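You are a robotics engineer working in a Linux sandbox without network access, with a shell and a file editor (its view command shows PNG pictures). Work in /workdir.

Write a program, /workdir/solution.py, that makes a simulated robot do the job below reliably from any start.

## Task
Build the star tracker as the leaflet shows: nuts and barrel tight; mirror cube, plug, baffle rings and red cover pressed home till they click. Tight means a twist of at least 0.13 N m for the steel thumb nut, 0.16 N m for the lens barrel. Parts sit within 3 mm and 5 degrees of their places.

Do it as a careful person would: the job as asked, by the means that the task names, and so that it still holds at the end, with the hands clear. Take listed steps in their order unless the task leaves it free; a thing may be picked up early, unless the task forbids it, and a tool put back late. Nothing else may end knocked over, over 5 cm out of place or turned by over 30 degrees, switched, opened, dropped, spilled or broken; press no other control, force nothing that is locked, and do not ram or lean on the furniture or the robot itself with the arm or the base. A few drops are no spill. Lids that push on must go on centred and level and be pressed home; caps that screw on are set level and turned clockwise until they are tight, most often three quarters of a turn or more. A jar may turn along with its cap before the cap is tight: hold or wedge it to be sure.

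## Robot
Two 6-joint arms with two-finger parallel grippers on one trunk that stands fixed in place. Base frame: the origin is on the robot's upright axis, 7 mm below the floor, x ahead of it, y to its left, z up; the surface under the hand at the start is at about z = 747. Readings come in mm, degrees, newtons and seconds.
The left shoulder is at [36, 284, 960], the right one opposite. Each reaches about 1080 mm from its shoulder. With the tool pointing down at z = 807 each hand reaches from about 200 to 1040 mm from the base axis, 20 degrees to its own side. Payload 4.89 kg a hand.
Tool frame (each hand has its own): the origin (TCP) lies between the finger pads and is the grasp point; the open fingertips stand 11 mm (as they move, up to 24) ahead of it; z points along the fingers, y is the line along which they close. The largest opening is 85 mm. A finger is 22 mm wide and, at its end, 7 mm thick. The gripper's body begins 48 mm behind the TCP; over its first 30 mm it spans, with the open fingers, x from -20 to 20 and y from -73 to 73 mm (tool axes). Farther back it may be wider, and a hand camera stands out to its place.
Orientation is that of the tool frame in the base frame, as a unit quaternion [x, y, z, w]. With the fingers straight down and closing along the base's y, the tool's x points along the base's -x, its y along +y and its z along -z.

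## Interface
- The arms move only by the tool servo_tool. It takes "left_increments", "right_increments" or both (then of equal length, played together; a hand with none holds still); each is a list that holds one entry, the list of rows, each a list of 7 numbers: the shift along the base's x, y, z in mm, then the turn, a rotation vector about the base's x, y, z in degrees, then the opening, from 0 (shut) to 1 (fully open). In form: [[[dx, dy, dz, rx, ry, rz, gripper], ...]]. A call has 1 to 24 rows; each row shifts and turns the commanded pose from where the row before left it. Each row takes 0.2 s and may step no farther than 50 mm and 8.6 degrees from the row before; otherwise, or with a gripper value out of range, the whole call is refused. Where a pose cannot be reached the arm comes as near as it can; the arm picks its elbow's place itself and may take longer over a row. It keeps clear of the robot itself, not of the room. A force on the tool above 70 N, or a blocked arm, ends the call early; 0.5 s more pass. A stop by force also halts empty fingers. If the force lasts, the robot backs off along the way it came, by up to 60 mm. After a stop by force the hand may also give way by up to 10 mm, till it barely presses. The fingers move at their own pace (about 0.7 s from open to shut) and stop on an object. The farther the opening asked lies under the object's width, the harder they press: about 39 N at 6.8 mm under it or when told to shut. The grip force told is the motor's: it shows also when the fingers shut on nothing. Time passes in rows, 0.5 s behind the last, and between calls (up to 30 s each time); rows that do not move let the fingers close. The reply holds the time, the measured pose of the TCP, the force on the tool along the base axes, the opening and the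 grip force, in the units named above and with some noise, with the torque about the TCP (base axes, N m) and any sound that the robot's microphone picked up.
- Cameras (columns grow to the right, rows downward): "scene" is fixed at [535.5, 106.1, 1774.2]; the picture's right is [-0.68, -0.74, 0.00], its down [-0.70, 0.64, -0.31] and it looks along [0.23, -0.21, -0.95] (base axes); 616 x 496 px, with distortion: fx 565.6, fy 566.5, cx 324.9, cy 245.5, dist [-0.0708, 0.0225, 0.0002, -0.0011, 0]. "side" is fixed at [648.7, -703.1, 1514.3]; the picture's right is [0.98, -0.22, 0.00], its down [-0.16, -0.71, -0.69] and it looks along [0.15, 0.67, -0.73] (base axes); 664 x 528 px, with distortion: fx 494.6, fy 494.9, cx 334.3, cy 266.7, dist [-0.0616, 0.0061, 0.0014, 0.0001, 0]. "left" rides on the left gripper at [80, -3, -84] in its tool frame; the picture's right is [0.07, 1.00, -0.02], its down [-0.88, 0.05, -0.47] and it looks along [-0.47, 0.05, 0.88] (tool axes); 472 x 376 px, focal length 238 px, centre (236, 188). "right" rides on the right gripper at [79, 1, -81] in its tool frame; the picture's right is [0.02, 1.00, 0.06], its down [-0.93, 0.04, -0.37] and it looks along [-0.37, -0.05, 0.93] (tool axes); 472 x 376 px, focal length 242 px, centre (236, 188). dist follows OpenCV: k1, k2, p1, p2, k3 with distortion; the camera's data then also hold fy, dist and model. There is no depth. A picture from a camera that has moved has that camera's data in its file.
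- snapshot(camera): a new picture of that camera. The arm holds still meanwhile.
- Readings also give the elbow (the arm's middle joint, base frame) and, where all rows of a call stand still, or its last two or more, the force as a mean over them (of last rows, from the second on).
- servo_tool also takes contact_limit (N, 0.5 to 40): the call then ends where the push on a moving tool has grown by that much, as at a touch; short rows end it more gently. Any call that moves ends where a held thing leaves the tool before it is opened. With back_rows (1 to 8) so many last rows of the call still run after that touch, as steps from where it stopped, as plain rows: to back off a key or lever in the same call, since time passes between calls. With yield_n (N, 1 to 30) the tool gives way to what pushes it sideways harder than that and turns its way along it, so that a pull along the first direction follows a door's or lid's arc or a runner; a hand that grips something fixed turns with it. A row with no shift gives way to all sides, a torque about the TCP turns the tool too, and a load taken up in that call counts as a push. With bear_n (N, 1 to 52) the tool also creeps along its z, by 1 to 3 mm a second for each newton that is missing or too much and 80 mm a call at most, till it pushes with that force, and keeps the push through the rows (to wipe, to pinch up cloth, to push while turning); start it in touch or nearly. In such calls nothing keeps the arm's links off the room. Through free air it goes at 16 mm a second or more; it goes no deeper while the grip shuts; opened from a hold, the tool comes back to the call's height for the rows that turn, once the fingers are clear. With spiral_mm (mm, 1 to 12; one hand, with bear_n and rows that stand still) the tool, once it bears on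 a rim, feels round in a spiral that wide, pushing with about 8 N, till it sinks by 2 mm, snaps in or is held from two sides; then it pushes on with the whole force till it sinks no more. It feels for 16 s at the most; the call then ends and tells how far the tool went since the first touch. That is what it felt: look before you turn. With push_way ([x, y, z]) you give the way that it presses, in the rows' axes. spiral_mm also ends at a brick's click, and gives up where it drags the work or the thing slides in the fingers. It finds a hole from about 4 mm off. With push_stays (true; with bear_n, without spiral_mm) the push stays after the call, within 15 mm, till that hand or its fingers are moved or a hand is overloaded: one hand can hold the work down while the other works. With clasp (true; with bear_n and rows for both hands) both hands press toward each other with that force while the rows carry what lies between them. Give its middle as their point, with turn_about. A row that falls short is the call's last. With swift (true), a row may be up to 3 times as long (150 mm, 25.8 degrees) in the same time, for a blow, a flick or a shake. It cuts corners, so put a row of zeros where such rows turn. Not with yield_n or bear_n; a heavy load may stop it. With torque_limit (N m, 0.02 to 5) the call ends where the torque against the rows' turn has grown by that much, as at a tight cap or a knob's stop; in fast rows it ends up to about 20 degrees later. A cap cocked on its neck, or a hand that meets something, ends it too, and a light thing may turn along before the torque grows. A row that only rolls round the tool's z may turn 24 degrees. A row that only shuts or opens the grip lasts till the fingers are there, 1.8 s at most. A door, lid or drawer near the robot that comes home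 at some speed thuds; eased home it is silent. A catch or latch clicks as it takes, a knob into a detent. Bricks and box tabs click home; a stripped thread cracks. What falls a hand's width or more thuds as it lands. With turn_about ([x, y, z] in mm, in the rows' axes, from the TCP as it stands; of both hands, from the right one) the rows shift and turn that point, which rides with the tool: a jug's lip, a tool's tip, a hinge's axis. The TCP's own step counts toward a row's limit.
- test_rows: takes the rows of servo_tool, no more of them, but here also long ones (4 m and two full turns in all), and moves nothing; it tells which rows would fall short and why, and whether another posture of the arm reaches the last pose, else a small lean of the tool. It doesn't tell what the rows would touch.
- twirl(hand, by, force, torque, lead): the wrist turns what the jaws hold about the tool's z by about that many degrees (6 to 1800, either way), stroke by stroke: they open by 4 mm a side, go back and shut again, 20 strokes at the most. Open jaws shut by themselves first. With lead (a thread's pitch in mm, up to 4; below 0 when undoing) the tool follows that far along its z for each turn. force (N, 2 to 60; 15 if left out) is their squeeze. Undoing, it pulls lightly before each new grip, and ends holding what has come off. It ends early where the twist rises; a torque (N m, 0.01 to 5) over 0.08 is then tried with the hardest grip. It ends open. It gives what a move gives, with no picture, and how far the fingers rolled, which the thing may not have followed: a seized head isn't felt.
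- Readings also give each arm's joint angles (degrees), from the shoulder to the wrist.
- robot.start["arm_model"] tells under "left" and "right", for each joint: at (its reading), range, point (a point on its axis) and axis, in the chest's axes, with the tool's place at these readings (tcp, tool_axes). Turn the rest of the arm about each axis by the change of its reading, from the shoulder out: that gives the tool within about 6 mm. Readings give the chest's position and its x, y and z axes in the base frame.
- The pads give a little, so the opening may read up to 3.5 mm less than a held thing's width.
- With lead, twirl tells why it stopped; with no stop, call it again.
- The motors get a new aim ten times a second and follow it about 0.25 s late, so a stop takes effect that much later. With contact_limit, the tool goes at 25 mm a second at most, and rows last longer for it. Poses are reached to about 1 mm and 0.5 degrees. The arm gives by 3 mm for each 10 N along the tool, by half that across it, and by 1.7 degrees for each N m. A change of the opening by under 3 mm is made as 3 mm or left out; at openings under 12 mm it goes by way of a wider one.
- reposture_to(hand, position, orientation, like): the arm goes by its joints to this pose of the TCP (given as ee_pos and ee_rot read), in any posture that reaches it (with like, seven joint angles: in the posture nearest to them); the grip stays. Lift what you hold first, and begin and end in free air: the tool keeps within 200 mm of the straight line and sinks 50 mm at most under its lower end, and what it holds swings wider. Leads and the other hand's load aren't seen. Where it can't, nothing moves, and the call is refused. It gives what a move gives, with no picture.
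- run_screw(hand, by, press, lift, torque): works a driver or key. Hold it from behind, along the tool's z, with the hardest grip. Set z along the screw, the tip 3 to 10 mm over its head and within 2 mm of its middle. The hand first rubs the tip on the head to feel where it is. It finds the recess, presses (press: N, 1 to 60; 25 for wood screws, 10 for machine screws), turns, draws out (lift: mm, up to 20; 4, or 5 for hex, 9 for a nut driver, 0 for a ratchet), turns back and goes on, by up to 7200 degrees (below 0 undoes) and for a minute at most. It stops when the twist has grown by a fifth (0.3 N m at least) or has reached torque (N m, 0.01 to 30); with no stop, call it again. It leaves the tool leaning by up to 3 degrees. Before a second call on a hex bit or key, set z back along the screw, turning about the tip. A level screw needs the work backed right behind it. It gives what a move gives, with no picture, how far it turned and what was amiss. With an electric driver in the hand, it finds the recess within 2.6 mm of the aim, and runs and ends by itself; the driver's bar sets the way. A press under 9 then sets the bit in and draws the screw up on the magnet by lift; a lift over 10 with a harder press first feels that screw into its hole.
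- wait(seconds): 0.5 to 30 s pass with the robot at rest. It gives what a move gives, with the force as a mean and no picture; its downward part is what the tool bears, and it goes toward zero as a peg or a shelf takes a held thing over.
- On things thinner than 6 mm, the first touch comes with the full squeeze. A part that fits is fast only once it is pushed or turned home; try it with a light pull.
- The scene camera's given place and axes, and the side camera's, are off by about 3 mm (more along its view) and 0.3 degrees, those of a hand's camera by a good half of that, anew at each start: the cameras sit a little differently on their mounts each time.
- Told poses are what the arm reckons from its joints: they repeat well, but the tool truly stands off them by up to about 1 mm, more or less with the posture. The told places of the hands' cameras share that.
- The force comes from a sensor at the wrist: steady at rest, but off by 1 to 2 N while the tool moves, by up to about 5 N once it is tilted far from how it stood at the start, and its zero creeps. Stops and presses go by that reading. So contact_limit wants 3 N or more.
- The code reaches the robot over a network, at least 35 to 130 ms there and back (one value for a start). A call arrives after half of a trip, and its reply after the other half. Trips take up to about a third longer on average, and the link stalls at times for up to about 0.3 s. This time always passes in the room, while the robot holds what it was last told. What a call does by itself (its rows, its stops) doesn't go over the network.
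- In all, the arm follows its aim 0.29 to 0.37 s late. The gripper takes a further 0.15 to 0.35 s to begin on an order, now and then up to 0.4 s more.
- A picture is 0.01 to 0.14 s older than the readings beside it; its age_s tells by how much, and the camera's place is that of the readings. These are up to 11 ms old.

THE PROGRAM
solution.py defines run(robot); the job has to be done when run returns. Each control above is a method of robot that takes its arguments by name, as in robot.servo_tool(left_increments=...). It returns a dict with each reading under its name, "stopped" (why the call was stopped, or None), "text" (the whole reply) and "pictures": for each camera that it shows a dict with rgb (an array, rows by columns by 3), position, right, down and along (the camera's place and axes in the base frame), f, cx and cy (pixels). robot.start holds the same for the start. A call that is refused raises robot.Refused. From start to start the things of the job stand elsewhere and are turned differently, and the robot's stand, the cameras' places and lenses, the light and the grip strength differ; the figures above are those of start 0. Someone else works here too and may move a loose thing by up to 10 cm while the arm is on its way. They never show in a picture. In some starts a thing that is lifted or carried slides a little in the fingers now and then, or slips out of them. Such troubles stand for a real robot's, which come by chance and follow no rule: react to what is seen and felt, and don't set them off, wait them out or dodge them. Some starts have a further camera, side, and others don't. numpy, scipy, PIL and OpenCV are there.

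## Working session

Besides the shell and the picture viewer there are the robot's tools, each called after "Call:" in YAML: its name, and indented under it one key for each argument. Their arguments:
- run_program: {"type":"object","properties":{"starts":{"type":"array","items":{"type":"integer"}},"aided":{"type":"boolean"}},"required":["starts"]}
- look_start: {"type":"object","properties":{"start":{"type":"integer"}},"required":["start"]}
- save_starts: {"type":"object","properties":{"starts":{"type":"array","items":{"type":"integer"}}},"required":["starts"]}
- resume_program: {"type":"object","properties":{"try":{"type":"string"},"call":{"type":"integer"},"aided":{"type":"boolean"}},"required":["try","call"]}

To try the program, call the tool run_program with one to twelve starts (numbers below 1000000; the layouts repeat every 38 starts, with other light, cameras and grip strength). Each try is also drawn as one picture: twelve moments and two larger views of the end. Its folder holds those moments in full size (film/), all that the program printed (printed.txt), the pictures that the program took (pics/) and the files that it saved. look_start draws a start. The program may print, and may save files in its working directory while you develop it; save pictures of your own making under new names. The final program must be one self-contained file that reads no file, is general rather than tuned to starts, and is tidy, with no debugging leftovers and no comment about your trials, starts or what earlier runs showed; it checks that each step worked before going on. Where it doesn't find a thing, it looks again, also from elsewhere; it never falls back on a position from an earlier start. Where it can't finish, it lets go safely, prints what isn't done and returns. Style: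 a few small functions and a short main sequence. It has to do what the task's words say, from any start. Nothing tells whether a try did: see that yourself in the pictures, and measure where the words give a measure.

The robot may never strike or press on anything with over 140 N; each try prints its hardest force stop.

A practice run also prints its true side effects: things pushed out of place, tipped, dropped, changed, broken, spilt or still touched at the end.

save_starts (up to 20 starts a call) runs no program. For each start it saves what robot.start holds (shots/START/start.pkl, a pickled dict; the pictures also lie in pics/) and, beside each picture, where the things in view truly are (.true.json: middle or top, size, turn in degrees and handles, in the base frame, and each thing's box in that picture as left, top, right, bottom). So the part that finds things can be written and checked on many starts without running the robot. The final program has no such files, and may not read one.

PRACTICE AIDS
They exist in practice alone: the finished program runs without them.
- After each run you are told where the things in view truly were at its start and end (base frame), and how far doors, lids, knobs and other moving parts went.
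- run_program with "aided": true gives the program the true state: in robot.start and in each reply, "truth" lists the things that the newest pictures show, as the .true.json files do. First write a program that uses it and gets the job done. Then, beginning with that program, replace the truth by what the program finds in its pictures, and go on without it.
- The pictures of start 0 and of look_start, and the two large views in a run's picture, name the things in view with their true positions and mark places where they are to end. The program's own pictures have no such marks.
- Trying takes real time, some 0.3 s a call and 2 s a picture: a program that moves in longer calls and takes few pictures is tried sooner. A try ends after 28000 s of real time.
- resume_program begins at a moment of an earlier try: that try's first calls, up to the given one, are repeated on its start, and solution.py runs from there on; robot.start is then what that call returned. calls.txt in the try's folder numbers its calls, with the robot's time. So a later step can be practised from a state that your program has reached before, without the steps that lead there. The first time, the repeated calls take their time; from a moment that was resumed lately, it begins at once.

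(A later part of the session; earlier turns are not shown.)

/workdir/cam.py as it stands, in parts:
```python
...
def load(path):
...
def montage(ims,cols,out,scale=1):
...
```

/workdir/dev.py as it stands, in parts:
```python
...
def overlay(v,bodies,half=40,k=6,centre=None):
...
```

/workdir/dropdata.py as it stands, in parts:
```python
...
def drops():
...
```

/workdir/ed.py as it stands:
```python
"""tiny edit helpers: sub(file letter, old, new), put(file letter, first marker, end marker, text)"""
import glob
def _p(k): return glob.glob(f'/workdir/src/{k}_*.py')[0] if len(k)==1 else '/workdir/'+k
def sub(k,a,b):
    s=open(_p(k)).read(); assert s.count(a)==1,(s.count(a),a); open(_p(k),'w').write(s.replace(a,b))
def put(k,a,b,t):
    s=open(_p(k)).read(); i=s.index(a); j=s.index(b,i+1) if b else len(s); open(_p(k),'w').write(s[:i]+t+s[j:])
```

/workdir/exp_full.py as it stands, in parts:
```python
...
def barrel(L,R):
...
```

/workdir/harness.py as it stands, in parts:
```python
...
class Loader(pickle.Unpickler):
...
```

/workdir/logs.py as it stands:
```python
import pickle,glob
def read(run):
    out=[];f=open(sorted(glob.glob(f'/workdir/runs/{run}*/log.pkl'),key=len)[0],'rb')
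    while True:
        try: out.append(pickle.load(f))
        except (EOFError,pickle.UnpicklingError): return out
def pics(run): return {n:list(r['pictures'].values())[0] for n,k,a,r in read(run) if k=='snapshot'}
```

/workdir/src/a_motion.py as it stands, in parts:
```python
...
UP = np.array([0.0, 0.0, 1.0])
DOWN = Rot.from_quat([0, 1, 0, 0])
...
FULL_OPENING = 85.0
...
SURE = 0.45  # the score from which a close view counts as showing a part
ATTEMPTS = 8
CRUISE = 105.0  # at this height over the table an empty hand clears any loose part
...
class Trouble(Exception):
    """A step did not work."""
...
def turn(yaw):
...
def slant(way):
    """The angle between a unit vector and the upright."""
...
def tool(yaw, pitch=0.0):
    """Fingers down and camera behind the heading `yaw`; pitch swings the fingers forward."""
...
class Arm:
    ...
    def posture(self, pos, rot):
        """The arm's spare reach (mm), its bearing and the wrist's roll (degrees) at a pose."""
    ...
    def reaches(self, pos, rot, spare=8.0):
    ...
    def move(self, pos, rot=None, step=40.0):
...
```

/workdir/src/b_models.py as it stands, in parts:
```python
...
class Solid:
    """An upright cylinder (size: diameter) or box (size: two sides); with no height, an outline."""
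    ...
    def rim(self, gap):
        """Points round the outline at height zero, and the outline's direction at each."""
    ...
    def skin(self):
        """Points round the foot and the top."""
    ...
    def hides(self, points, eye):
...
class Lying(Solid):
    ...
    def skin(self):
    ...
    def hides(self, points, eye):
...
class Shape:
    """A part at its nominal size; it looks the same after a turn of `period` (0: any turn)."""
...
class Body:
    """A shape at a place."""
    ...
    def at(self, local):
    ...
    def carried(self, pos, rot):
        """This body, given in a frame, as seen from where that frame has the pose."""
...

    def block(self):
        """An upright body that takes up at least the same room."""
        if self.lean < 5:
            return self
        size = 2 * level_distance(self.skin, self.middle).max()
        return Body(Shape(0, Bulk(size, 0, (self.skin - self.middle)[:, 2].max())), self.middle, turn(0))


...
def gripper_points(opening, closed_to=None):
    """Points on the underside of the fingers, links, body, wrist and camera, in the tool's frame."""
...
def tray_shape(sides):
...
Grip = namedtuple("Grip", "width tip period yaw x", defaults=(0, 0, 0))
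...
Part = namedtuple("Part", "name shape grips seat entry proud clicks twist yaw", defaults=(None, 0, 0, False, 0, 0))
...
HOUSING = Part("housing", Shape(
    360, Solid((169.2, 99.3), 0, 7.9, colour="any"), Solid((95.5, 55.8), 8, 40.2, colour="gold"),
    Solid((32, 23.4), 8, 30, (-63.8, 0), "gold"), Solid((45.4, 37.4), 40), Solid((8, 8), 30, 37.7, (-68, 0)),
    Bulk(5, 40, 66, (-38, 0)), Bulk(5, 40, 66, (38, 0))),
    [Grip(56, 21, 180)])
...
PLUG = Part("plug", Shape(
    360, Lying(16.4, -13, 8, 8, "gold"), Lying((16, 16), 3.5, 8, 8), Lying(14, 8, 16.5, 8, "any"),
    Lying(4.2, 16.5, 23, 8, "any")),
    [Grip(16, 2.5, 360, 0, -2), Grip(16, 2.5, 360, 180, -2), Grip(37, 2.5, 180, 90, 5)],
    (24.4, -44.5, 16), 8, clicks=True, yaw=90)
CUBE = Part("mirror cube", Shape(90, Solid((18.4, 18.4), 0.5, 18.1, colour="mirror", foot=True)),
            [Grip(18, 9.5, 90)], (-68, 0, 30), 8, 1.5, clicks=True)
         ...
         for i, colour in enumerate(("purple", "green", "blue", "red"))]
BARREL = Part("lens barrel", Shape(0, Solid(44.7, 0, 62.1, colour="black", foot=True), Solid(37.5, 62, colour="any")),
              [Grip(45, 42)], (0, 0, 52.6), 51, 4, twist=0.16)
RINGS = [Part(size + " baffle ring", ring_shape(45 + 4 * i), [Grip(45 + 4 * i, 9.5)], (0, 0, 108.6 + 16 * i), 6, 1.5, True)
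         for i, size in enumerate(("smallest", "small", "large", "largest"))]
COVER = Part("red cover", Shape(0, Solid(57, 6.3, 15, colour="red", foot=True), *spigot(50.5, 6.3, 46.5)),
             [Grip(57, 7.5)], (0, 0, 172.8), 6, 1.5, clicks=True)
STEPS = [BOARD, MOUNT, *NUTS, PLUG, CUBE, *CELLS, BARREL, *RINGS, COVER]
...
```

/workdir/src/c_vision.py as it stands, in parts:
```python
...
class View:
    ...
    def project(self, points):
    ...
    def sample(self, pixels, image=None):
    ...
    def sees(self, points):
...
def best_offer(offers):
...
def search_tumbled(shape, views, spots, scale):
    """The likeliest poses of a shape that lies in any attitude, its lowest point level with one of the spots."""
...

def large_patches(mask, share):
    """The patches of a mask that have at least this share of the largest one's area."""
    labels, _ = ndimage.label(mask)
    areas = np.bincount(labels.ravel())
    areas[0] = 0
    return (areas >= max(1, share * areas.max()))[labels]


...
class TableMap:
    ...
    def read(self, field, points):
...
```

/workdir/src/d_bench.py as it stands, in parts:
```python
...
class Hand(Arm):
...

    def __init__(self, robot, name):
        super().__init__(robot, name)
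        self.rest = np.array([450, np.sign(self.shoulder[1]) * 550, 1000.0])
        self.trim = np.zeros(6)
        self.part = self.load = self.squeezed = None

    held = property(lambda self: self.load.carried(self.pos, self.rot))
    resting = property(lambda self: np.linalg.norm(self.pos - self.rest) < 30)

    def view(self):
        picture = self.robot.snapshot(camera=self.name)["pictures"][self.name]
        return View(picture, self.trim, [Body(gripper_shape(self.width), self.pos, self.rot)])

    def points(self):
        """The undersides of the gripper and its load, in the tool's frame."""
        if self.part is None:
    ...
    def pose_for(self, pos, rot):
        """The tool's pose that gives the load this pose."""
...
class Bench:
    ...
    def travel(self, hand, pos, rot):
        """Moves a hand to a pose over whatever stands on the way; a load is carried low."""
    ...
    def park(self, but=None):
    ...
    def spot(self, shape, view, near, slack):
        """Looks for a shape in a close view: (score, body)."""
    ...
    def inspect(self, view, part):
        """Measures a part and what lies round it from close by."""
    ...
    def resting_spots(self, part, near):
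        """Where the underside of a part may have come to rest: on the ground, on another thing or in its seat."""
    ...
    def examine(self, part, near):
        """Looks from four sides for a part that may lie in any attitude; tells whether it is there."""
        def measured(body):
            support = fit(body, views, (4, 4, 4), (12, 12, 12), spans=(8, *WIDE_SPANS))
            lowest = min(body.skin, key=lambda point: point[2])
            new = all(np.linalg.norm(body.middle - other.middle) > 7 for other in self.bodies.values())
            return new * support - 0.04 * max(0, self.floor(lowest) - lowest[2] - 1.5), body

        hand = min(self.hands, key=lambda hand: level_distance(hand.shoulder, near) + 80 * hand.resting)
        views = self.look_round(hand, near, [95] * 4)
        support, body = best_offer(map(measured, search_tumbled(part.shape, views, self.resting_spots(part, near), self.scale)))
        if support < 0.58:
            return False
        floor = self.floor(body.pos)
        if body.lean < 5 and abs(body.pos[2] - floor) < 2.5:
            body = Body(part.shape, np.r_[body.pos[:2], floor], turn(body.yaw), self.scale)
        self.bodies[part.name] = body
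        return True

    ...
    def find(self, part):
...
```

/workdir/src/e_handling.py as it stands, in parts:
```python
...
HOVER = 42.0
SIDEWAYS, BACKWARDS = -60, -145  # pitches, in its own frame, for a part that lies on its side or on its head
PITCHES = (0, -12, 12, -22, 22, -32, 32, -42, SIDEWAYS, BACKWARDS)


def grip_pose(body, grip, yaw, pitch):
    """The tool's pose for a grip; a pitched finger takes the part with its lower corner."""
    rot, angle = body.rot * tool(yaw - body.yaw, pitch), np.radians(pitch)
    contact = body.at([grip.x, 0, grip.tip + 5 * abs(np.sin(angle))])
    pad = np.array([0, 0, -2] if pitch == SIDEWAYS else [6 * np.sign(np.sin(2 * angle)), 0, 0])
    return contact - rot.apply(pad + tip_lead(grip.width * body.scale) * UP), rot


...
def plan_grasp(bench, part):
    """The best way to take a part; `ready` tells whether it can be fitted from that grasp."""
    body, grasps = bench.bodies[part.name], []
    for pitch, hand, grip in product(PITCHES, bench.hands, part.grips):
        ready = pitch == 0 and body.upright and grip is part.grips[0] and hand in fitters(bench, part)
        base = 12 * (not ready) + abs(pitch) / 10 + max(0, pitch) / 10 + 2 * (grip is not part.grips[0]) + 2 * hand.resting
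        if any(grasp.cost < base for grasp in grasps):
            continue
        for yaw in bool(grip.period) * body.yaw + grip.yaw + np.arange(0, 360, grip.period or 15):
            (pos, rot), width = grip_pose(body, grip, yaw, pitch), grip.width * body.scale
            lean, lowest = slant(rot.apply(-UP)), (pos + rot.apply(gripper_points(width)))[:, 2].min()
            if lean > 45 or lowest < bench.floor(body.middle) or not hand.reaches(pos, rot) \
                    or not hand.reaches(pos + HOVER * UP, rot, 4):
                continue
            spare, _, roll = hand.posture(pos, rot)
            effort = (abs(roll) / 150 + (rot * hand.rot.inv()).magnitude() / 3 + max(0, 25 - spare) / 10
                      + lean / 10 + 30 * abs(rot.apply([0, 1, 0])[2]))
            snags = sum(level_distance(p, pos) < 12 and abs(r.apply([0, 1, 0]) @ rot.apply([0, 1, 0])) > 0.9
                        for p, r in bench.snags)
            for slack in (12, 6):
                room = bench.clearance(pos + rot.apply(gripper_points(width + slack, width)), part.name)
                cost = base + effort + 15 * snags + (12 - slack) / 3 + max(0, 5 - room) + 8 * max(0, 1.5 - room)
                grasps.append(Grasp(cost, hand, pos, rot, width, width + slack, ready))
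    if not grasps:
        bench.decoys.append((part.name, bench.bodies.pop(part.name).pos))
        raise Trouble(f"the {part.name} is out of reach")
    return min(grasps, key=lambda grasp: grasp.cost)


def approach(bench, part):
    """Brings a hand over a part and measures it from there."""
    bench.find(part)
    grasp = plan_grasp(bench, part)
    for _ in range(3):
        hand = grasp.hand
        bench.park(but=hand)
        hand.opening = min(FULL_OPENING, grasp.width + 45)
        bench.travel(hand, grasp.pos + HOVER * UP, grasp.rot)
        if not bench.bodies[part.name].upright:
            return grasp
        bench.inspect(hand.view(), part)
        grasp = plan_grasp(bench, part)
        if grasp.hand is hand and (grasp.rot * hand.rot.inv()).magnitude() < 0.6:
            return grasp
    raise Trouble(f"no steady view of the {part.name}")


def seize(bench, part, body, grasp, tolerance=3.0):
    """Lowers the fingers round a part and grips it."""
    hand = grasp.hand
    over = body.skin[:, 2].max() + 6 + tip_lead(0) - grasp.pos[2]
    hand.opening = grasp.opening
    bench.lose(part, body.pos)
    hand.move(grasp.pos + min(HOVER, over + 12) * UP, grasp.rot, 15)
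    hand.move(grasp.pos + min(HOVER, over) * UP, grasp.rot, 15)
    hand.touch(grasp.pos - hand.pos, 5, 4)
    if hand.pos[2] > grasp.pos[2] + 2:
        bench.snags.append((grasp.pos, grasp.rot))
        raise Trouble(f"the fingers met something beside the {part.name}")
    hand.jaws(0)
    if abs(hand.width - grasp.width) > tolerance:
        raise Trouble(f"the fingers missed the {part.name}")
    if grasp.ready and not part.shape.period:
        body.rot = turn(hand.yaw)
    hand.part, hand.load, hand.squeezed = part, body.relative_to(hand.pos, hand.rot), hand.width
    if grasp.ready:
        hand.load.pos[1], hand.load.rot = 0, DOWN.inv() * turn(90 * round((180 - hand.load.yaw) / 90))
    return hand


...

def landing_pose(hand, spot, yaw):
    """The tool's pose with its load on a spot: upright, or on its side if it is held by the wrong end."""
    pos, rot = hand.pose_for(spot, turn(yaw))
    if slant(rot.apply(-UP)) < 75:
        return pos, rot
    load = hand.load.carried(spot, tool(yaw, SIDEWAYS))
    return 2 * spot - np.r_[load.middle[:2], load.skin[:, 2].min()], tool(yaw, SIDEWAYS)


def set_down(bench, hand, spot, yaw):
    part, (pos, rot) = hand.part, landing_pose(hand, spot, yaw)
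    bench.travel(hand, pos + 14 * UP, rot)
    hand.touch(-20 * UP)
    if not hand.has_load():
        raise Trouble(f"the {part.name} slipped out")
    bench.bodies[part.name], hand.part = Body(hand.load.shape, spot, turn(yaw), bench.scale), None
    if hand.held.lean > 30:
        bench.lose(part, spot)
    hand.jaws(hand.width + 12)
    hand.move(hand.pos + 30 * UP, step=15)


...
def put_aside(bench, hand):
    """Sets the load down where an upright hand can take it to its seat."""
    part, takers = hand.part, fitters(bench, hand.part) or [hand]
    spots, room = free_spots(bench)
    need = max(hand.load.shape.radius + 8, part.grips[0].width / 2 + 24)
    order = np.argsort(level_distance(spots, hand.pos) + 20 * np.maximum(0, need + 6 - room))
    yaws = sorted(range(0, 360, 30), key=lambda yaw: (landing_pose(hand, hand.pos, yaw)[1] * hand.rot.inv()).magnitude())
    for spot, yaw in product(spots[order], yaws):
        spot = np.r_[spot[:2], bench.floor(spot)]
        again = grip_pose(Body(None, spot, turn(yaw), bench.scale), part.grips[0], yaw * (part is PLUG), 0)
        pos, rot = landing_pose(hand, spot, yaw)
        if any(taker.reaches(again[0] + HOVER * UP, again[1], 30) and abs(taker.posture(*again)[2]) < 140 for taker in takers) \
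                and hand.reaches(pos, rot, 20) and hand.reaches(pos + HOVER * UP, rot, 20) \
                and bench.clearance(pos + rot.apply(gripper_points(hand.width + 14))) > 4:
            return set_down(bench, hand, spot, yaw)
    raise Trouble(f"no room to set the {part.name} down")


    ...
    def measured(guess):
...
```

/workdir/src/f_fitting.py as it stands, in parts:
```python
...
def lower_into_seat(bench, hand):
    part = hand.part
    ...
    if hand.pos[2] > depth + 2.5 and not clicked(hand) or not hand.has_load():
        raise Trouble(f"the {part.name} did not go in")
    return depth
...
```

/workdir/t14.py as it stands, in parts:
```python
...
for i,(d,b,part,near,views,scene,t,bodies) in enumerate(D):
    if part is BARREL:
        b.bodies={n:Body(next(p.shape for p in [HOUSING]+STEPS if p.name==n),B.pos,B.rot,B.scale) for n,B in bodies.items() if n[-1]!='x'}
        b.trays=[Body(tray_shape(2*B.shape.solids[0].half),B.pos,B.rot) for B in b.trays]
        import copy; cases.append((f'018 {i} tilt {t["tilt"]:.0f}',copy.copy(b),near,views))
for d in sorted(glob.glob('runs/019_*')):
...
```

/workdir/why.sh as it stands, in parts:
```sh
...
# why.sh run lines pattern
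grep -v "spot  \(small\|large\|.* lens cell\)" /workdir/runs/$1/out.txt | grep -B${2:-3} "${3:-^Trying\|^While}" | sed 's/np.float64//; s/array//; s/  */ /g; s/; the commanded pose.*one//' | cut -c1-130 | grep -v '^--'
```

```bash
cd /workdir && awk '/===== plug/{f=1} /===== mirror/{f=0} f' runs/019_start33/out.txt | grep -v "best check_housing" | sed 's/np.float64//; s/array//; s/  */ /g' | cut -c1-150 | head -70; for s in 29 30 32 33 35 36; do echo "## $s"; grep -v '^\[' runs/019_start$s/out.txt | sed 's/Trying again: the //' | cut -c1-70 | tr '\n' '|'; echo; done
```

```text
[198 449s] ===== plug 12:03:10 cpu 41
[198 449s] plan_grasp plug -> left c1.8 [859. 426.8 765.5] [ 0. 0. -136.] o12 True 
[201 457s] spot plug [857.6 425.4 739. ] 15 -> 0.13 [865.8 410.1 739. ]/-49.3 
Trying again: the plug is not where it seemed to be
[213 483s] examine plug [857.6 425.4 734.7] -> True ('[870.9 396. 739. ]/-135.0', 0)
[213 483s] plan_grasp plug -> left c1.1 [872.3 397.4 765.5] [ 0. 0. -135.] o12 True 
[215 499s] spot plug [870.9 396. 739. ] 15 -> 0.73 [870.5 396.3 739. ]/-135.5 
[215 499s] plan_grasp plug -> left c1.0 [871.9 397.7 765.5] [ 0. 0. -135.5] o12 True 
[219 506s] seize plug [870.5 396.3 739. ]/-135.5 left c1.0 [871.9 397.7 765.5] [ 0. 0. -135.5] o12 True -> l[872.6 397.6 765.6]w15.6 
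Trying again: the DROP plug
[234 536s] examine plug [826.6 372.9 734.7] -> True ('[840.9 423.7 739. ]/32.9', 0)
[234 536s] plan_grasp plug -> left c21.5 [839.3 422.7 765.5] [ 0. 0. 32.9] o12 True 
[236 557s] spot plug [840.9 423.7 739. ] 15 -> 0.65 [840.8 424.1 739. ]/33.0 
[236 557s] plan_grasp plug -> left c24.0 [839.1 423. 765.5] [ 0. 0. 33.] o12 True 
Trying again: the fingers met something beside the plug
[250 583s] examine plug [840.8 424.1 734.7] -> True ('[841. 424.1 739. ]/33.7', 0)
[250 583s] plan_grasp plug -> left c30.4 [851. 417.8 765.6] [ 35. 23.3 -56.3] o6 False 
[252 602s] spot plug [841. 424.1 739. ] 15 -> 0.66 [840.2 423.7 739. ]/34.2 
[252 602s] plan_grasp plug -> left c37.0 [844.9 425.5 765.9] [ -9.9 -6.7 124.2] o6 False 
[255 611s] spot plug [840.2 423.7 739. ] 15 -> 0.69 [840.6 424.2 739. ]/33.6 
[255 611s] plan_grasp plug -> left c37.6 [850.6 417.9 765.6] [ 35. 23.3 -56.4] o6 False 
[258 620s] spot plug [840.6 424.2 739. ] 15 -> 0.68 [840.4 423.7 739. ]/34.7 
[258 620s] plan_grasp plug -> left c37.0 [845. 425.5 765.9] [ -9.9 -6.8 124.7] o6 False 
Trying again: no steady view of the plug
[261 625s] plan_grasp plug -> left c37.0 [845. 425.5 765.9] [ -9.9 -6.8 124.7] o6 False 
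[264 634s] spot plug [840.4 423.7 739. ] 15 -> 0.73 [840.5 424.3 739. ]/34.2 
[264 634s] plan_grasp plug -> left c37.4 [850.5 418.1 765.6] [ 34.7 23.6 -55.8] o6 False 
[267 643s] spot plug [840.5 424.3 739. ] 15 -> 0.68 [840.9 423.5 739. ]/34.0 
[267 643s] plan_grasp plug -> left c37.0 [845.5 425.3 765.9] [ -9.9 -6.7 124. ] o6 False 
[270 652s] spot plug [840.9 423.5 739. ] 15 -> 0.73 [840.4 424.3 739. ]/33.5 
[270 652s] plan_grasp plug -> left c40.4 [846.1 424.5 766.6] [ 18.3 12.1 -56.5] o6 False 
Trying again: no steady view of the plug
[273 657s] plan_grasp plug -> left c40.4 [846.1 424.5 766.6] [ 18.3 12.1 -56.5] o6 False 
[276 665s] spot plug [840.4 424.3 739. ] 15 -> 0.64 [840.5 423.7 739. ]/32.8 
[276 665s] plan_grasp plug -> left c37.3 [850.4 417.2 765.6] [ 35.3 22.7 -57.2] o6 False 
Trying again: the fingers missed the plug
[292 696s] examine plug [840.5 423.7 734.7] -> True ('[843.2 428.3 739. ]/40.3', 0)
[292 696s] plan_grasp plug -> left c30.2 [840. 439.7 765.6] [-32.1 -27.1 130.3] o6 False 
[295 720s] spot plug [843.2 428.3 739. ] 15 -> 0.71 [842.5 428.4 739. ]/39.9 
[295 720s] plan_grasp plug -> left c27.8 [853.2 423.3 765.6] [ 32.2 26.9 -50.1] o12 False 
[298 730s] spot plug [842.5 428.4 739. ] 15 -> 0.68 [842.8 427.3 739. ]/41.2 
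[298 730s] plan_grasp plug -> left c38.5 [851.1 425.2 766.4] [ 24.1 21.1 -48.8] o12 False 
Trying again: the fingers missed the plug
[314 762s] examine plug [842.8 427.3 734.7] -> True ('[844.7 430.4 739. ]/46.3', 0)
[314 762s] plan_grasp plug -> left c40.4 [848.6 434.6 767.5] [-23.1 22.1 46.3] o6 False 
[317 783s] spot plug [844.7 430.4 739. ] 15 -> 0.69 [844.8 430.3 739. ]/47.2 
[317 783s] plan_grasp plug -> left c38.3 [848.7 434.5 767.5] [-23.5 21.7 47.2] o6 False 
[321 790s] seize plug [844.8 430.3 739. ]/47.2 left c38.3 [848.7 434.5 767.5] [-23.5 21.7 47.2] o6 False -> l[848.6 434.6 768.1]w15.6 
[326 798s] set_down l[788.9 454.9 794.4]w27.6 [786. 450. 734.7] 60 -> 
[326 798s] plan_grasp plug -> left c0.5 [785. 448.3 761.2] [ 0. 0. 60.] o12 True 
[328 801s] spot plug [786. 450. 734.7] 15 -> 0.59 [785.8 450.3 734.7]/61.7 
[328 801s] plan_grasp plug -> left c0.3 [784.9 448.6 761.2] [ 0. 0. 61.7] o12 True 
[332 808s] seize plug [785.8 450.3 734.7]/61.7 left c0.3 [784.9 448.6 761.2] [ 0. 0. 61.7] o12 True -> l[784.6 448.8 760.9]w16.1 
[335 815s] best check_load [752.7 27. 760.8]/-92.7 d [-0. 0. -0.7] [ 1.5 -0.1 0.1] sup 0.69
[335 815s] best check_load [752.7 27. 760.6]/-92.7 d [-0. 0. -0.9] [ 1.9 -0.1 0.1] sup 0.69
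[338 819s] line_up l[751.8 21.8 776.4]w15.6 [-0.1 -1. 0. ] -> [751.4 10.4 776.4] 
[343 832s] press l[752.2 15.8 776.2]w15.6 8 [-0.1 -1. 0. ] [ 0.1 -0. -0.2] -> [0.2 6.1 0.7] [0.25, -0.08, 0.02]
[344 834s] press l[752.3 11.6 776.6]w15.6 16 [-0.1 -1. 0. ] [ 0.1 -0. 0. ] -> [-2.5 13.6 2.9] [0.3, -0.03, -0.07]
[345 836s] HEARD snap
[345 836s] press l[752.1 4.2 776.7]w15.6 25 [-0.1 -1. 0. ] [-0.7 0. 0.6] -> [-0.3 15.4 1.9] [0.3, -0.14, 0.01]
## 29
DROP lens mount|DROP plug|DROP purple lens cell|DROP green lens cell|DROP lens barrel|lens barrel did not go in|lens barrel did not go in|lens barrel sits askew in the fingers|lens barrel did not go in|lens barrel did not go in|lens barrel did not go in|lens barrel is not where it seemed to be|Not done: lens barrel, smallest baffle ring, small baffle ring, large |
## 30
DROP lens mount|DROP far thumb nut|fingers met something beside the far thumb nut|DROP large baffle ring|fingers met something beside the large baffle ring|fingers met something beside the large baffle ring|The star tracker is built.|
## 32
DROP plug|DROP purple lens cell|DROP red lens cell|DROP lens barrel|DROP small baffle ring|The star tracker is built.|
## 33
plug is not where it seemed to be|DROP plug|fingers met something beside the plug|Trying again: no steady view of the plug|Trying again: no steady view of the plug|fingers missed the plug|fingers missed the plug|DROP red lens cell|DROP large baffle ring|DROP largest baffle ring|The star tracker is built.|
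## 35
DROP lens mount|DROP far thumb nut|far thumb nut is out of reach|DROP lens barrel|lens barrel did not go in|lens barrel did not go in|lens barrel did not go in|lens barrel sits askew in the fingers|lens barrel did not go in|lens barrel is not where it seemed to be|lens barrel did not go in|Not done: lens barrel, smallest baffle ring, small baffle ring, large |
## 36
DROP lens mount|DROP plug|DROP green lens cell|DROP red lens cell|DROP lens barrel|lens barrel did not go in|lens barrel did not go in|lens barrel did not go in|lens barrel did not go in|lens barrel is not where it seemed to be|lens barrel did not go in|lens barrel did not go in|Not done: lens barrel, smallest baffle ring, small baffle ring, large |
```

```bash
cd /workdir && cp -r src src_019 && python3 - <<'EOF'
from ed import *
sub('b','''BARREL = Part("lens barrel", Shape(0, Solid(44.7, 0, 62.1, colour="black", foot=True), Solid(37.5, 62, colour="any")),
              [Grip(45, 42)], (0, 0, 52.6), 51, 4, twist=0.16)
''','''BARREL = Part("lens barrel", Shape(
    0, Solid(44.7, 0, 62.1, colour="black", foot=True), Solid(37.5, 62, colour="any"), Solid(40.5, 0)),
    [Grip(45, 42)], (0, 0, 52.6), 51, 4, twist=0.16)
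KNURL = Solid(45.5, 36, 46)  # the band that tells the barrel's top from its foot
''')
sub('c','''def large_patches(''','''def knurl_strength(barrel, views):
    """How much the brightness ripples where a barrel in this pose has its knurl."""
    ripples = [0.0]
    for view, height in product(views, np.linspace(KNURL.low, KNURL.high, 3)):
        ring = barrel.at(KNURL.rim(0.7)[0] + height * UP)
        shade = view.sample(view.project(ring)[None])[0].mean(axis=-1)
        ripples += list(np.abs(np.diff(shade, 2))[(view.sees(ring) & ~barrel.hides(ring, view.eye))[1:-1]])
    return np.mean(ripples)


def large_patches(''')
sub('b','''    def block(self):''','''    def flipped(self):
        """This body, turned end over end on the spot."""
        return Body(self.shape, 2 * self.middle - self.pos, self.rot * DOWN, self.scale)

    def block(self):''')
sub('d','''        floor = self.floor(body.pos)
        if body.lean < 5''','''        if part is BARREL:
            body = max(body, body.flipped(), key=lambda barrel: knurl_strength(barrel, views))
        floor = self.floor(body.pos)
        if body.lean < 5''')
sub('e','''            lean, lowest = slant(rot.apply(-UP)), (pos + rot.apply(gripper_points(width)))[:, 2].min()
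            if lean > 45 or lowest < bench.floor(body.middle) or not hand.reaches(pos, rot) \\
                    or not hand.reaches(pos + HOVER * UP, rot, 4):
''','''            sunk = bench.floor(body.middle) + 0.5 - (pos + rot.apply(gripper_points(width)))[:, 2].min()
            pos, lean = pos + max(0, sunk) * UP, slant(rot.apply(-UP))
            if lean > 45 or sunk > 3 or not hand.reaches(pos, rot) or not hand.reaches(pos + HOVER * UP, rot, 4):
''')
sub('e','''+ lean / 10 + 30 * abs(rot.apply([0, 1, 0])[2]))''','''+ lean / 10 + 3 * max(0, sunk) + 30 * abs(rot.apply([0, 1, 0])[2]))''')
put('e','def approach','def seize','''def approach(bench, part):
    """Brings a hand over a part and measures it from there; gives the grasp."""
    bench.find(part)
    grasp = plan_grasp(bench, part)
    for looks_left in (2, 1, 0):
        hand = grasp.hand
        bench.park(but=hand)
        hand.opening = min(FULL_OPENING, grasp.width + 45)
        bench.travel(hand, grasp.pos + HOVER * UP, grasp.rot)
        if looks_left and bench.bodies[part.name].upright:
            bench.inspect(hand.view(), part)
            grasp = plan_grasp(bench, part)
        if grasp.hand is hand and (grasp.rot * hand.rot.inv()).magnitude() < 0.6:
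            break
    return grasp


''')
sub('f','''        raise Trouble(f"the {part.name} did not go in")''','''        hand.move(np.r_[hand.pos[:2], max(hand.pos[2], depth + part.entry) + 3], step=5)
        raise Trouble(f"the {part.name} did not go in")''')
sub('a','ATTEMPTS = 8','ATTEMPTS = 10')
EOF
python3 t14.py; python3 t12.py "[1,23,32,5,13,21,28,36]"; grep -h "best map_parts" runs/01[679]*/out.txt | head -3
```

```text
018 5 tilt 90 lean 91 [32.5 15.9] [6.5 4.6]
018 13 tilt 90 lean 90 [124.4  41. ] [11.4  8.2]
018 21 tilt 90 lean 90 [34.  13.7] [6.1 4.5]
018 28 tilt 90 lean 91 [38.3 15.9] [6.1 4.8]
018 36 tilt 180 lean 180 [32.1 21.9] [11.7  4.6]
019_start29 446 lean 0 [21.2 15.4] [5.4 3.9]
019_start29 464 lean 90 [22.  9.] [4.8 3.3]
019_start32 424 lean 90 [48.9 18.6] [5.2 3.8]
019_start35 439 lean 0 [15.2 11.5] [6.1 4.4]
019_start35 457 lean 91 [5.9 4.4] [4.5 3.5]
019_start36 446 lean 0 [21.8 17.7] [9.2 5.9]
019_start36 465 lean 90 [11.5  7. ] [5.3 4.1]
1 nut 90/90 c79 L31>60 d50 6/0s | 23 nut 90/87 c31 L27>60 d68 6/0s <<<e9 | 32 nut 90/88 the far thumb nut is out of reach 5/0s | 5 barrel 90/91 c25 L31>60 d3 7/0s | 13 barrel 90/90 c25 L30>60 d122 8/0s | 21 barrel 90/90 c27 L30>60 d84 9/0s | 28 barrel 90/91 c28 L31>60 d2 8/0s | 36 barrel 180/180 c31 L35>60 d119 9/0s
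[10 43s] best map_parts [ 873.4 -269.9  751.6]/-156.9 d [-0.1 -0.6  0. ] [ 0.   0.  -0.9] sup 0.85
[11 45s] best map_parts [894.9  43.7 741.8]/102.3 d [ 1.3 -0.3  0. ] [ 0.   0.  -1.7] sup 0.88
[11 45s] best map_parts [726.6 107.  740.2]/-152.7 d [-0.9 -0.4  0. ] [ 0.   0.  -0.7] sup 0.96
```

```bash
cd /workdir && cat > t15.py <<'EOF'
exec(open('dev.py').read())
o=[]
for d in sorted(glob.glob('runs/01[5679]*')):
    fs=sorted(glob.glob(d+'/state*.pkl'),key=lambda f:int(f.split('state')[-1][:-4]))
    if len(fs)>1:
        try: b=Loader(open(fs[1],'rb')).load()[2]; o.append(np.linalg.norm(b.scene_trim[:3]))
        except Exception as e: pass
print(np.sort(o))
EOF
python3 t15.py; grep -h "^Trying\|^While" runs/01[4567]*/out.txt | sed 's/;.*//' | sort | uniq -c | sort -rn | head -30
```

```text
[ 1.5  1.5  1.5  1.5  2.1  2.1  3.   3.4  3.4  3.4  4.5  4.7  5.4  5.4  5.4  6.   6.   6.2  6.4  6.4  6.4  6.7  7.5  7.5  8.1  8.1  9.5 10.8 10.8 12.  15.3]
     12 Trying again: the near thumb nut is out of reach
     12 Trying again: the near thumb nut is not where it seemed to be
     12 Trying again: the left arm fell short: out of reach
      9 Trying again: the far thumb nut slid in the fingers
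      8 Trying again: the fingers met something beside the lens mount
      7 Trying again: the near thumb nut cannot be seen
      5 Trying again: the red lens cell is not where it seemed to be
      5 Trying again: the near thumb nut is not home
      5 Trying again: the fingers missed the near thumb nut
      4 Trying again: the plug is not where it seemed to be
      4 Trying again: the fingers met something beside the plug
      3 Trying again: the plug slid in the fingers
      3 Trying again: the housing is not where it seemed to be
      2 Trying again: the lens mount is not where it seemed to be
      2 Trying again: the lens barrel is not where it seemed to be
      2 Trying again: the left arm fell short: stopped in row 9 (left hand): the held thing left the tool
      2 Trying again: the left arm fell short: stopped in row 7 (left hand): the held thing left the tool
      2 Trying again: the housing is not where it was set down
      2 Trying again: the fingers missed the red lens cell
      1 While letting go: the right arm fell short: stopped in row 13 (right hand): the held thing left the tool
      1 Trying again: the smallest baffle ring is not where it seemed to be
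      1 Trying again: the small baffle ring slid in the fingers
      1 Trying again: the right arm fell short: stopped in row 3 (right hand): the held thing left the tool
      1 Trying again: the plug did not click
      1 Trying again: the mirror cube slid in the fingers
      1 Trying again: the lens mount sits askew in the fingers
      1 Trying again: the lens mount cannot be seen
      1 Trying again: the left arm fell short: stopped in row 14 (left hand): the held thing left the tool
      1 Trying again: the left arm fell short: stopped in row 13 (left hand): the held thing left the tool
      1 Trying again: the fingers missed the smallest baffle ring
```

```bash
cd /workdir && cat > t16.py <<'EOF'
exec(open('/workdir/dropdata.py').read())
D=drops(); ims=[]
for i in (1,23,32):
    d,b,part,near,views,scene,t,bodies=D[i]; c=np.array(t['centre'])
    b.bodies={n:Body(next(p.shape for p in [HOUSING]+STEPS if p.name==n),B.pos,B.rot,B.scale) for n,B in bodies.items() if n[-1]!='x'}; b.look_round=lambda *a:views; b.clues={}
    b.trays=[Body(tray_shape(2*B.shape.solids[0].half),B.pos,B.rot) for B in b.trays]
    b.examine(part,near); B=b.bodies[part.name]
    print(i,c,B.middle,B.rot.apply(UP)*10,b.floor(B.middle),B.skin[:,2].min(),[h.posture(c+25*UP,DOWN)[0] for h in b.hands])
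    ims+=[overlay(v,[B],half=25,k=5,centre=c) for v in views]
montage(ims,4,'v/b.png',1)
EOF
python3 t16.py
```

```text
1 [827. 370. 747.] [827.5 369.6 748.5] [-8.4 -5.4 -0.1] 739.4268907563026 740.4781848621747 [np.float64(157.88415934805641), np.float64(-177.26656313468425)]
23 [899. 187. 747.] [898.3 178.2 747.2] [ 0.5 10.   0.5] 738.8554621848739 739.2441690030016 [np.float64(54.886178338994114), np.float64(-111.45829220621579)]
32 [932. 269. 758.] [931.6 269.7 758.3] [ 9.8 -2.1  0.3] 749.3411764705883 750.1909203712498 [np.float64(39.52148444272427), np.float64(-188.34532338456972)]
```

View /workdir/v/b.png

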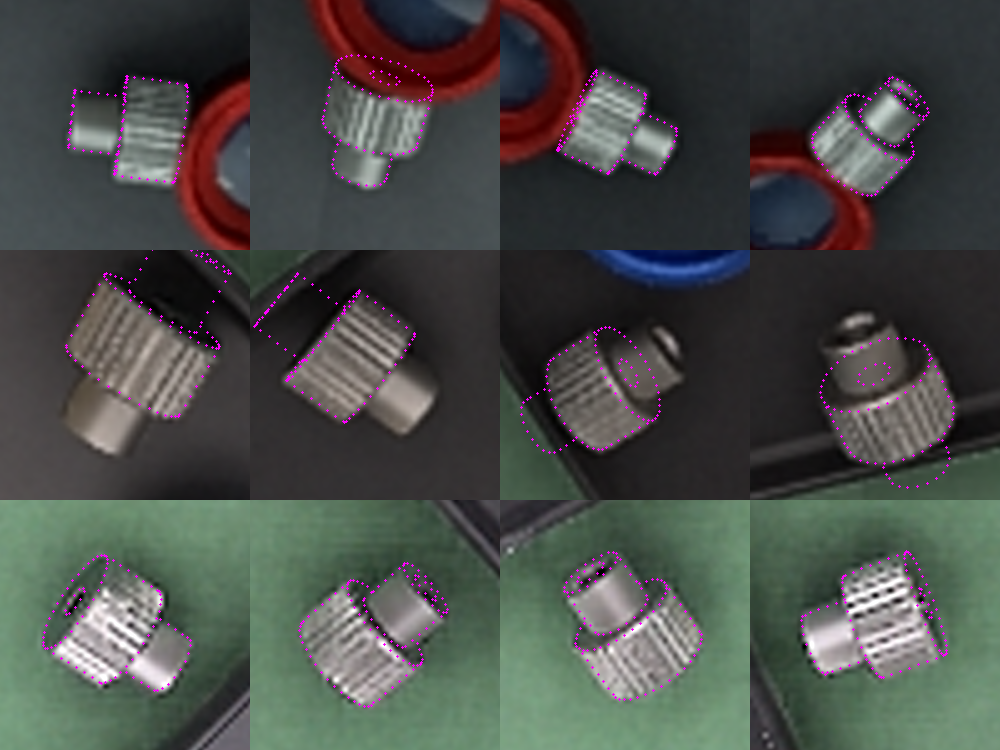

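```bash
cd /workdir && python3 - <<'EOF'
from ed import *
put('b','    def flipped(self):','    def block(self):','''    def flipped(self):
        """This body, turned end over end about the middle of its first solid."""
        pivot = self.at(self.shape.solids[0].skin().mean(axis=0))
        return Body(self.shape, 2 * pivot - self.pos, self.rot * DOWN, self.scale)

''')
put('d','        support, body = best_offer(map(measured','        floor = self.floor(body.pos)','''        spots = self.resting_spots(part, near)
        support, body = best_offer(map(measured, search_tumbled(part.shape, views, spots, self.scale)))
        if part is BARREL:
            body = max(body, body.flipped(), key=lambda barrel: knurl_strength(barrel, views))
        elif not part.shape.period:
            support, body = best_offer([(support, body), measured(body.flipped())])
        if support < 0.58:
            return False
''')
sub('e','''SIDEWAYS, BACKWARDS = -60, -145  # pitches, in its own frame, for a part that lies on its side or on its head
PITCHES = (0, -12, 12, -22, 22, -32, 32, -42, SIDEWAYS, BACKWARDS)
''','''# Pitches of the tool in a part's frame: to stand it up from its side, to shift it so, to tip it off its head.
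SIDEWAYS, ACROSS, BACKWARDS = -60, -90, -145
PITCHES = (0, -12, 12, -22, 22, -32, 32, -42, SIDEWAYS, ACROSS, BACKWARDS)
''')
sub('e','''[0, 0, -2] if pitch == SIDEWAYS else''','''[0, 0, -2] if pitch in (SIDEWAYS, ACROSS) else''')
sub('e','''        base = 12 * (not ready) + abs(pitch) / 10 + max(0, pitch) / 10 + 2 * (grip is not part.grips[0]) + 2 * hand.resting
''','''        base = (12 * (not ready) + 12 * (pitch == ACROSS) + abs(pitch) / 10 + max(0, pitch) / 10
                + 2 * (grip is not part.grips[0]) + 2 * hand.resting)
''')
put('e','def landing_pose','def set_down','''def landing_pose(hand, spot, yaw):
    """The tool's pose with its load on a spot: upright, or on its side if it is not held by its top end."""
    if hand.grip_pitch < 75:
        return hand.pose_for(spot, turn(yaw))
    rot = tool(yaw, 90 - hand.grip_pitch)
    load = hand.load.carried(spot, rot)
    return 2 * spot - np.r_[load.middle[:2], load.skin[:, 2].min()], rot


''')
sub('e','''        again = grip_pose(Body(None, spot, turn(yaw), bench.scale), part.grips[0], yaw * (part is PLUG), 0)
''','''        angles = (yaw * (part is PLUG), 0) if hand.grip_pitch < 75 else (yaw, 90 + SIDEWAYS)
        again = grip_pose(Body(part.shape, spot, turn(yaw), bench.scale), part.grips[0], *angles)
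''')
sub('d','''    resting = property(''','''    grip_pitch = property(lambda self: slant(self.load.rot.apply(-UP)))
    resting = property(''')
EOF
python3 t12.py; cat > t17.py <<'EOF'
exec(open('/workdir/dropdata.py').read())
D=drops(); ims=[]
for i,(d,b,part,near,views,scene,t,bodies) in enumerate(D):
    if part is CUBE:
        print(i,t); ims+=[overlay(v,[],half=25,k=5,centre=np.array(t['centre'])) for v in views]
montage(ims,4,'v/b.png',1)
EOF
python3 t17.py
```

```text
0 mount 16/16 c17 L16>0 d142 28/0s | 1 nut 90/90 c79 L31>60 d50 7/0s | 2 ring 168/168 c30 L23>55 d87 11/0s | 3 cell 13/14 c21 L14>0 d123 8/0s | 4 cover 180/178 c34 L36>55 d162 11/0s | 5 barrel 90/91 c25 L31>60 d3 8/0s | 6 cell 0/0 c1 L0>0 d86 7/0s | 7 cube 90/0 c3 L0>0 d70 4/0s <<<e1 | 8 mount 0/0 c6 L0>0 d95 20/0s | 9 nut 67/69 c23 L28>42 d66 7/0s | 10 smallest baffle ring NONE | 11 cell 24/26 c16 L26>0 d80 7/0s | 12 cover 30/29 c22 L6>32 d147 11/0s | 13 barrel 90/90 c25 L30>60 d122 9/0s | 14 cell 12/12 c14 L12>0 d59 9/0s | 15 cube 90/0 c1 L0>0 d25 4/0s <<<e2 | 16 mount 11/11 c16 L11>0 d80 25/0s | 17 ring 18/18 c15 L18>0 d170 14/0s | 18 cell 180/180 c31 L35>55 d4 7/0s | 19 cover 29/29 c16 L29>0 d290 9/1s | 20 board 19/20 c20 L20>0 d26 9/0s | 21 barrel 90/90 c25 L30>60 d84 9/0s | 22 mount 17/17 c17 L5>12 d129 31/0s | 23 nut 90/92 c61 L32>60 d43 8/0s | 24 ring 46/46 c22 L25>22 d129 11/0s | 25 cell 41/40 c18 L40>0 d26 9/0s | 26 cover 28/27 c18 L27>0 d143 14/0s | 27 board 0/0 c1 L0>0 d9 9/0s | 28 barrel 90/91 c27 L31>60 d2 9/0s | 29 cube 0/10 c17 L22>12 d31 4/0s <<<e2 | 30 nut 67/67 c20 L25>42 d5 5/0s | 31 mount 19/19 c18 L19>0 d213 33/0s | 32 nut 90/88 c38 L5>0 d18 7/0s | 33 ring 0/0 c3 L0>0 d133 11/0s | 34 cover 29/29 c18 L8>22 d76 11/0s | 35 board 0/0 c1 L0>0 d89 12/0s | 36 barrel 180/180 c30 L35>55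 d118 9/0s | 37 cell 32/32 c18 L1>32 d75 8/0s | 38 cube 28/27 c23 L38>12 d60 5/0s
7 {'name': 'mirror cube', 'centre': [693.0, 256.0, 747.0], 'size': [17.0, 17.0, 17.0], 'yaw': -74.0, 'tilt': 90, 'foot_top_z': [739.0, 756.0]}
15 {'name': 'mirror cube', 'centre': [698.0, -77.0, 749.0], 'size': [18.0, 18.0, 18.0], 'yaw': 37.0, 'tilt': 90, 'foot_top_z': [740.0, 757.0]}
29 {'name': 'mirror cube', 'centre': [817.0, 177.0, 743.0], 'size': [18.0, 18.0, 18.0], 'yaw': -180.0, 'tilt': 0, 'foot_top_z': [734.0, 752.0]}
38 {'name': 'mirror cube', 'centre': [753.0, 110.0, 768.0], 'size': [17.0, 17.0, 17.0], 'yaw': -87.0, 'tilt': 28, 'foot_top_z': [756.0, 780.0]}
```

View /workdir/v/b.png

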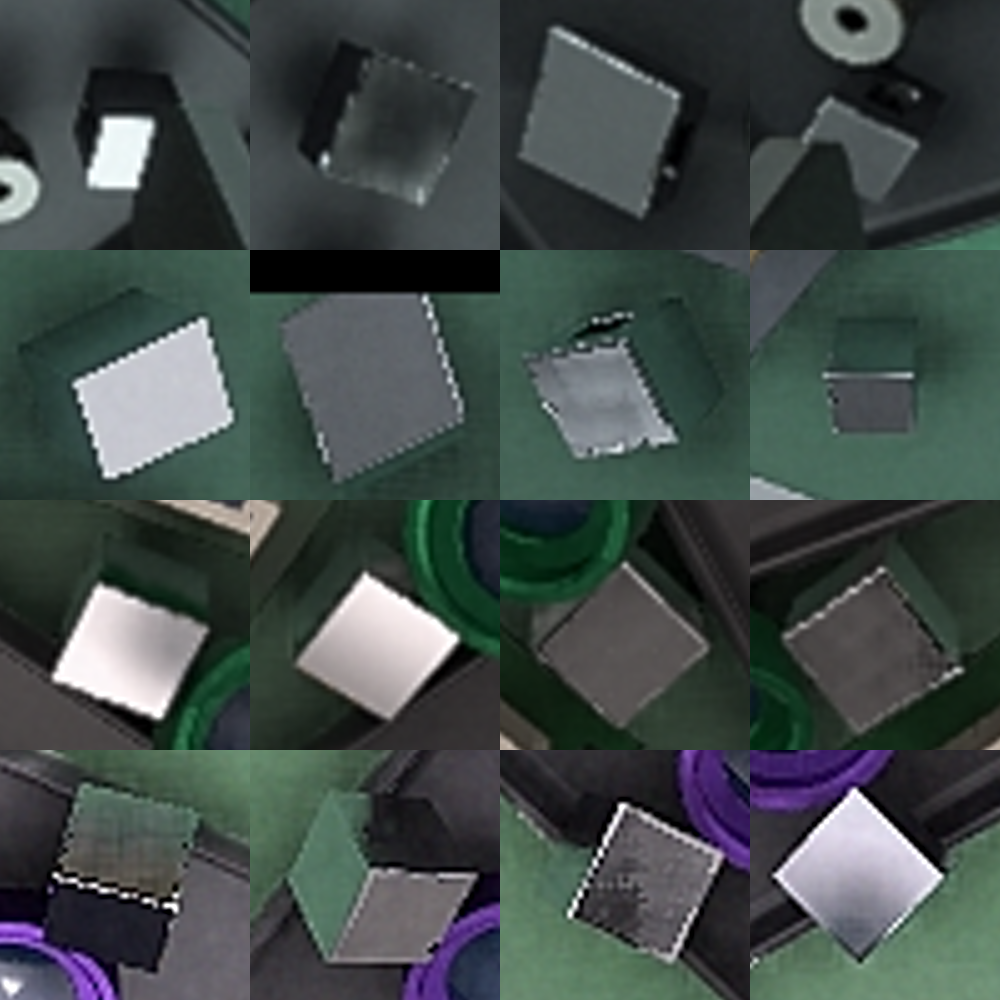

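```bash
cd /workdir && for f in runs/01[3-9]*/out.txt; do awk -v f=$f '/=====/{s=$0} /held thing left|slipped out/{print f, substr(s,1,40), "|", substr($0,1,60), "|", substr(p,1,70)} {p=$0}' $f; done | sed 's/runs.//; s/.out.txt//; s/  */ /g; s/Trying again: the//'; ls -d runs/01[3-9]* | wc -l; grep -h "work_place" -B3 runs/017*/out.txt | grep -v plan_grasp | grep "seize\|work_place" | sed 's/  */ /g' | cut -c1-70 | paste - - | cut -c1-150
```

```text
014_start14 [452 889s] ===== small baffle ring 10:07 | While letting go: the right arm fell short: stopped in row 1 |  small baffle ring slid in the fingers
014_start31 [75 196s] ===== lens mount 09:54:52 cpu |  left arm fell short: stopped in row 7 (lef | [94 238s] seize lens mount left c0.0 [926.7 222.4 761.8] [ 0. 0. -
016_start10 [312 667s] ===== red lens cell 10:37:38 |  left arm fell short: stopped in row 7 (lef | [334 705s] seize red lens cell [764.6 79.4 754.9]/-15.2 left c0.0 [7
016_start15 [164 364s] ===== near thumb nut 10:32:47 | [193 418s] roll l[721.2 -19.6 827.7]w0.0 -315 20 {'torque_li | [180 388s] HEARD thud
016_start18 [0 0s] ===== set_up 10:25:46 cpu 0 |  right arm fell short: stopped in row 3 (ri | [10 43s] work_place -> [ 764.4 -122.4 732.8]/135.0 
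016_start18 [87 269s] ===== lens mount 10:32:11 cpu |  left arm fell short: stopped in row 13 (le | [95 288s] seize lens mount [976.3 118.5 737. ]/102.7 left c19.3 [977.
016_start18 [185 483s] ===== near thumb nut 10:35:26 | [206 518s] roll r[736. -95.1 818.8]w0.0 -315 20 {'torque_li | [201 509s] HEARD thud, thud, thud, thud
016_start18 [185 483s] ===== near thumb nut 10:35:26 | [222 555s] roll r[736.3 -95.1 818.9]w0.0 -315 20 {'torque_li | [206 518s] roll r[736. -95.1 818.8]w0.0 -315 20 {'torque_limit': 0.1}
016_start18 [185 483s] ===== near thumb nut 10:35:26 | [258 645s] roll r[736.2 -95. 818.9]w0.0 -315 20 {'torque_li | [222 555s] roll r[736.3 -95.1 818.9]w0.0 -315 20 {'torque_limit': 0.1}
016_start31 [166 417s] ===== near thumb nut 10:33:51 | [200 489s] roll l[ 645.6 -181.5 827.3]w0.0 -315 20 {'torque | [181 444s] press l[ 646.5 -178.3 830.2]w17.2 10 {'spiral_mm': 3} -> 
016_start31 [166 417s] ===== near thumb nut 10:33:51 | [232 570s] roll l[ 645.2 -181.6 827.5]w0.0 -315 20 {'torque | [200 489s] roll l[ 645.6 -181.5 827.3]w0.0 -315 20 {'torque_limit': 0
016_start6 [0 0s] ===== set_up 10:24:58 cpu 0 |  left arm fell short: stopped in row 14 (le | [11 44s] work_place -> [764.4 -25.2 747.1]/-165.0 
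016_start6 [78 225s] ===== lens mount 10:30:57 cpu |  left arm fell short: stopped in row 9 (lef | [92 248s] seize lens mount [947.7 334.6 751.1]/84.9 left c14.0 [947.7
017_start61 [62 169s] ===== lens mount 11:00:32 cpu |  left arm fell short: stopped in row 9 (lef | [80 207s] seize lens mount [948.1 331.2 736. ]/0.5 left c0.0 [948.1 3
49
[11 42s] seize housing [712.1 6.5 746.7]/-57.8 left c0.2 [712.1 6.5 78	[11 42s] work_place -> [764.4 -14.4 747.2]/165.0 
[11 43s] seize housing [702.6 22.5 730.3]/26.7 right c0.0 [702.6 22.5 	[11 43s] work_place -> [742.8 -57.6 735. ]/180.0 
[10 41s] seize housing [712.3 91.1 742.9]/95.2 left c0.5 [712.3 91.1 7	[10 41s] work_place -> [732. 50.4 739.8]/180.0 
[11 41s] seize housing [754.5 37.3 740.9]/147.4 left c0.1 [754.5 37.3 	[11 41s] work_place -> [732. 28.8 745.4]/180.0 
[11 42s] seize housing [869.3 17.9 748.6]/-29.3 left c0.6 [869.3 17.9 	[11 42s] work_place -> [775.2 7.2 744. ]/180.0 
[10 41s] seize housing [737.6 125.7 728.7]/-43.7 left c0.2 [737.6 125.	[10 41s] work_place -> [753.6 50.4 730.7]/-150.0 
[10 41s] seize housing [666.1 -45.2 742.2]/83.4 right c0.4 [666.1 -45.	[10 41s] work_place -> [732. -25.2 743.7]/180.0 
[11 45s] seize housing [ 702.3 -126.3 739.8]/-13.7 left c0.1 [ 702.3 -	[11 45s] work_place -> [732. -79.2 733.9]/165.0 
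[10 42s] seize housing [721. 63.7 741.3]/-74.5 left c0.4 [721. 63.7 78	[10 42s] work_place -> [742.8 7.2 747.2]/180.0 
[11 44s] seize housing [719.2 167.6 737.8]/-165.7 right c0.1 [719.2 16	[11 44s] work_place -> [699.6 136.8 738.4]/180.0 
[11 43s] seize housing [888.1 -32.6 735. ]/-172.3 right c1.5 [888.1 -3	[11 43s] work_place -> [764.4 -14.4 740.7]/180.0 
[10 40s] seize housing [ 890. -173.4 745.4]/159.5 right c0.2 [ 890. -1	[10 40s] work_place -> [742.8 -46.8 747.2]/180.0 
```

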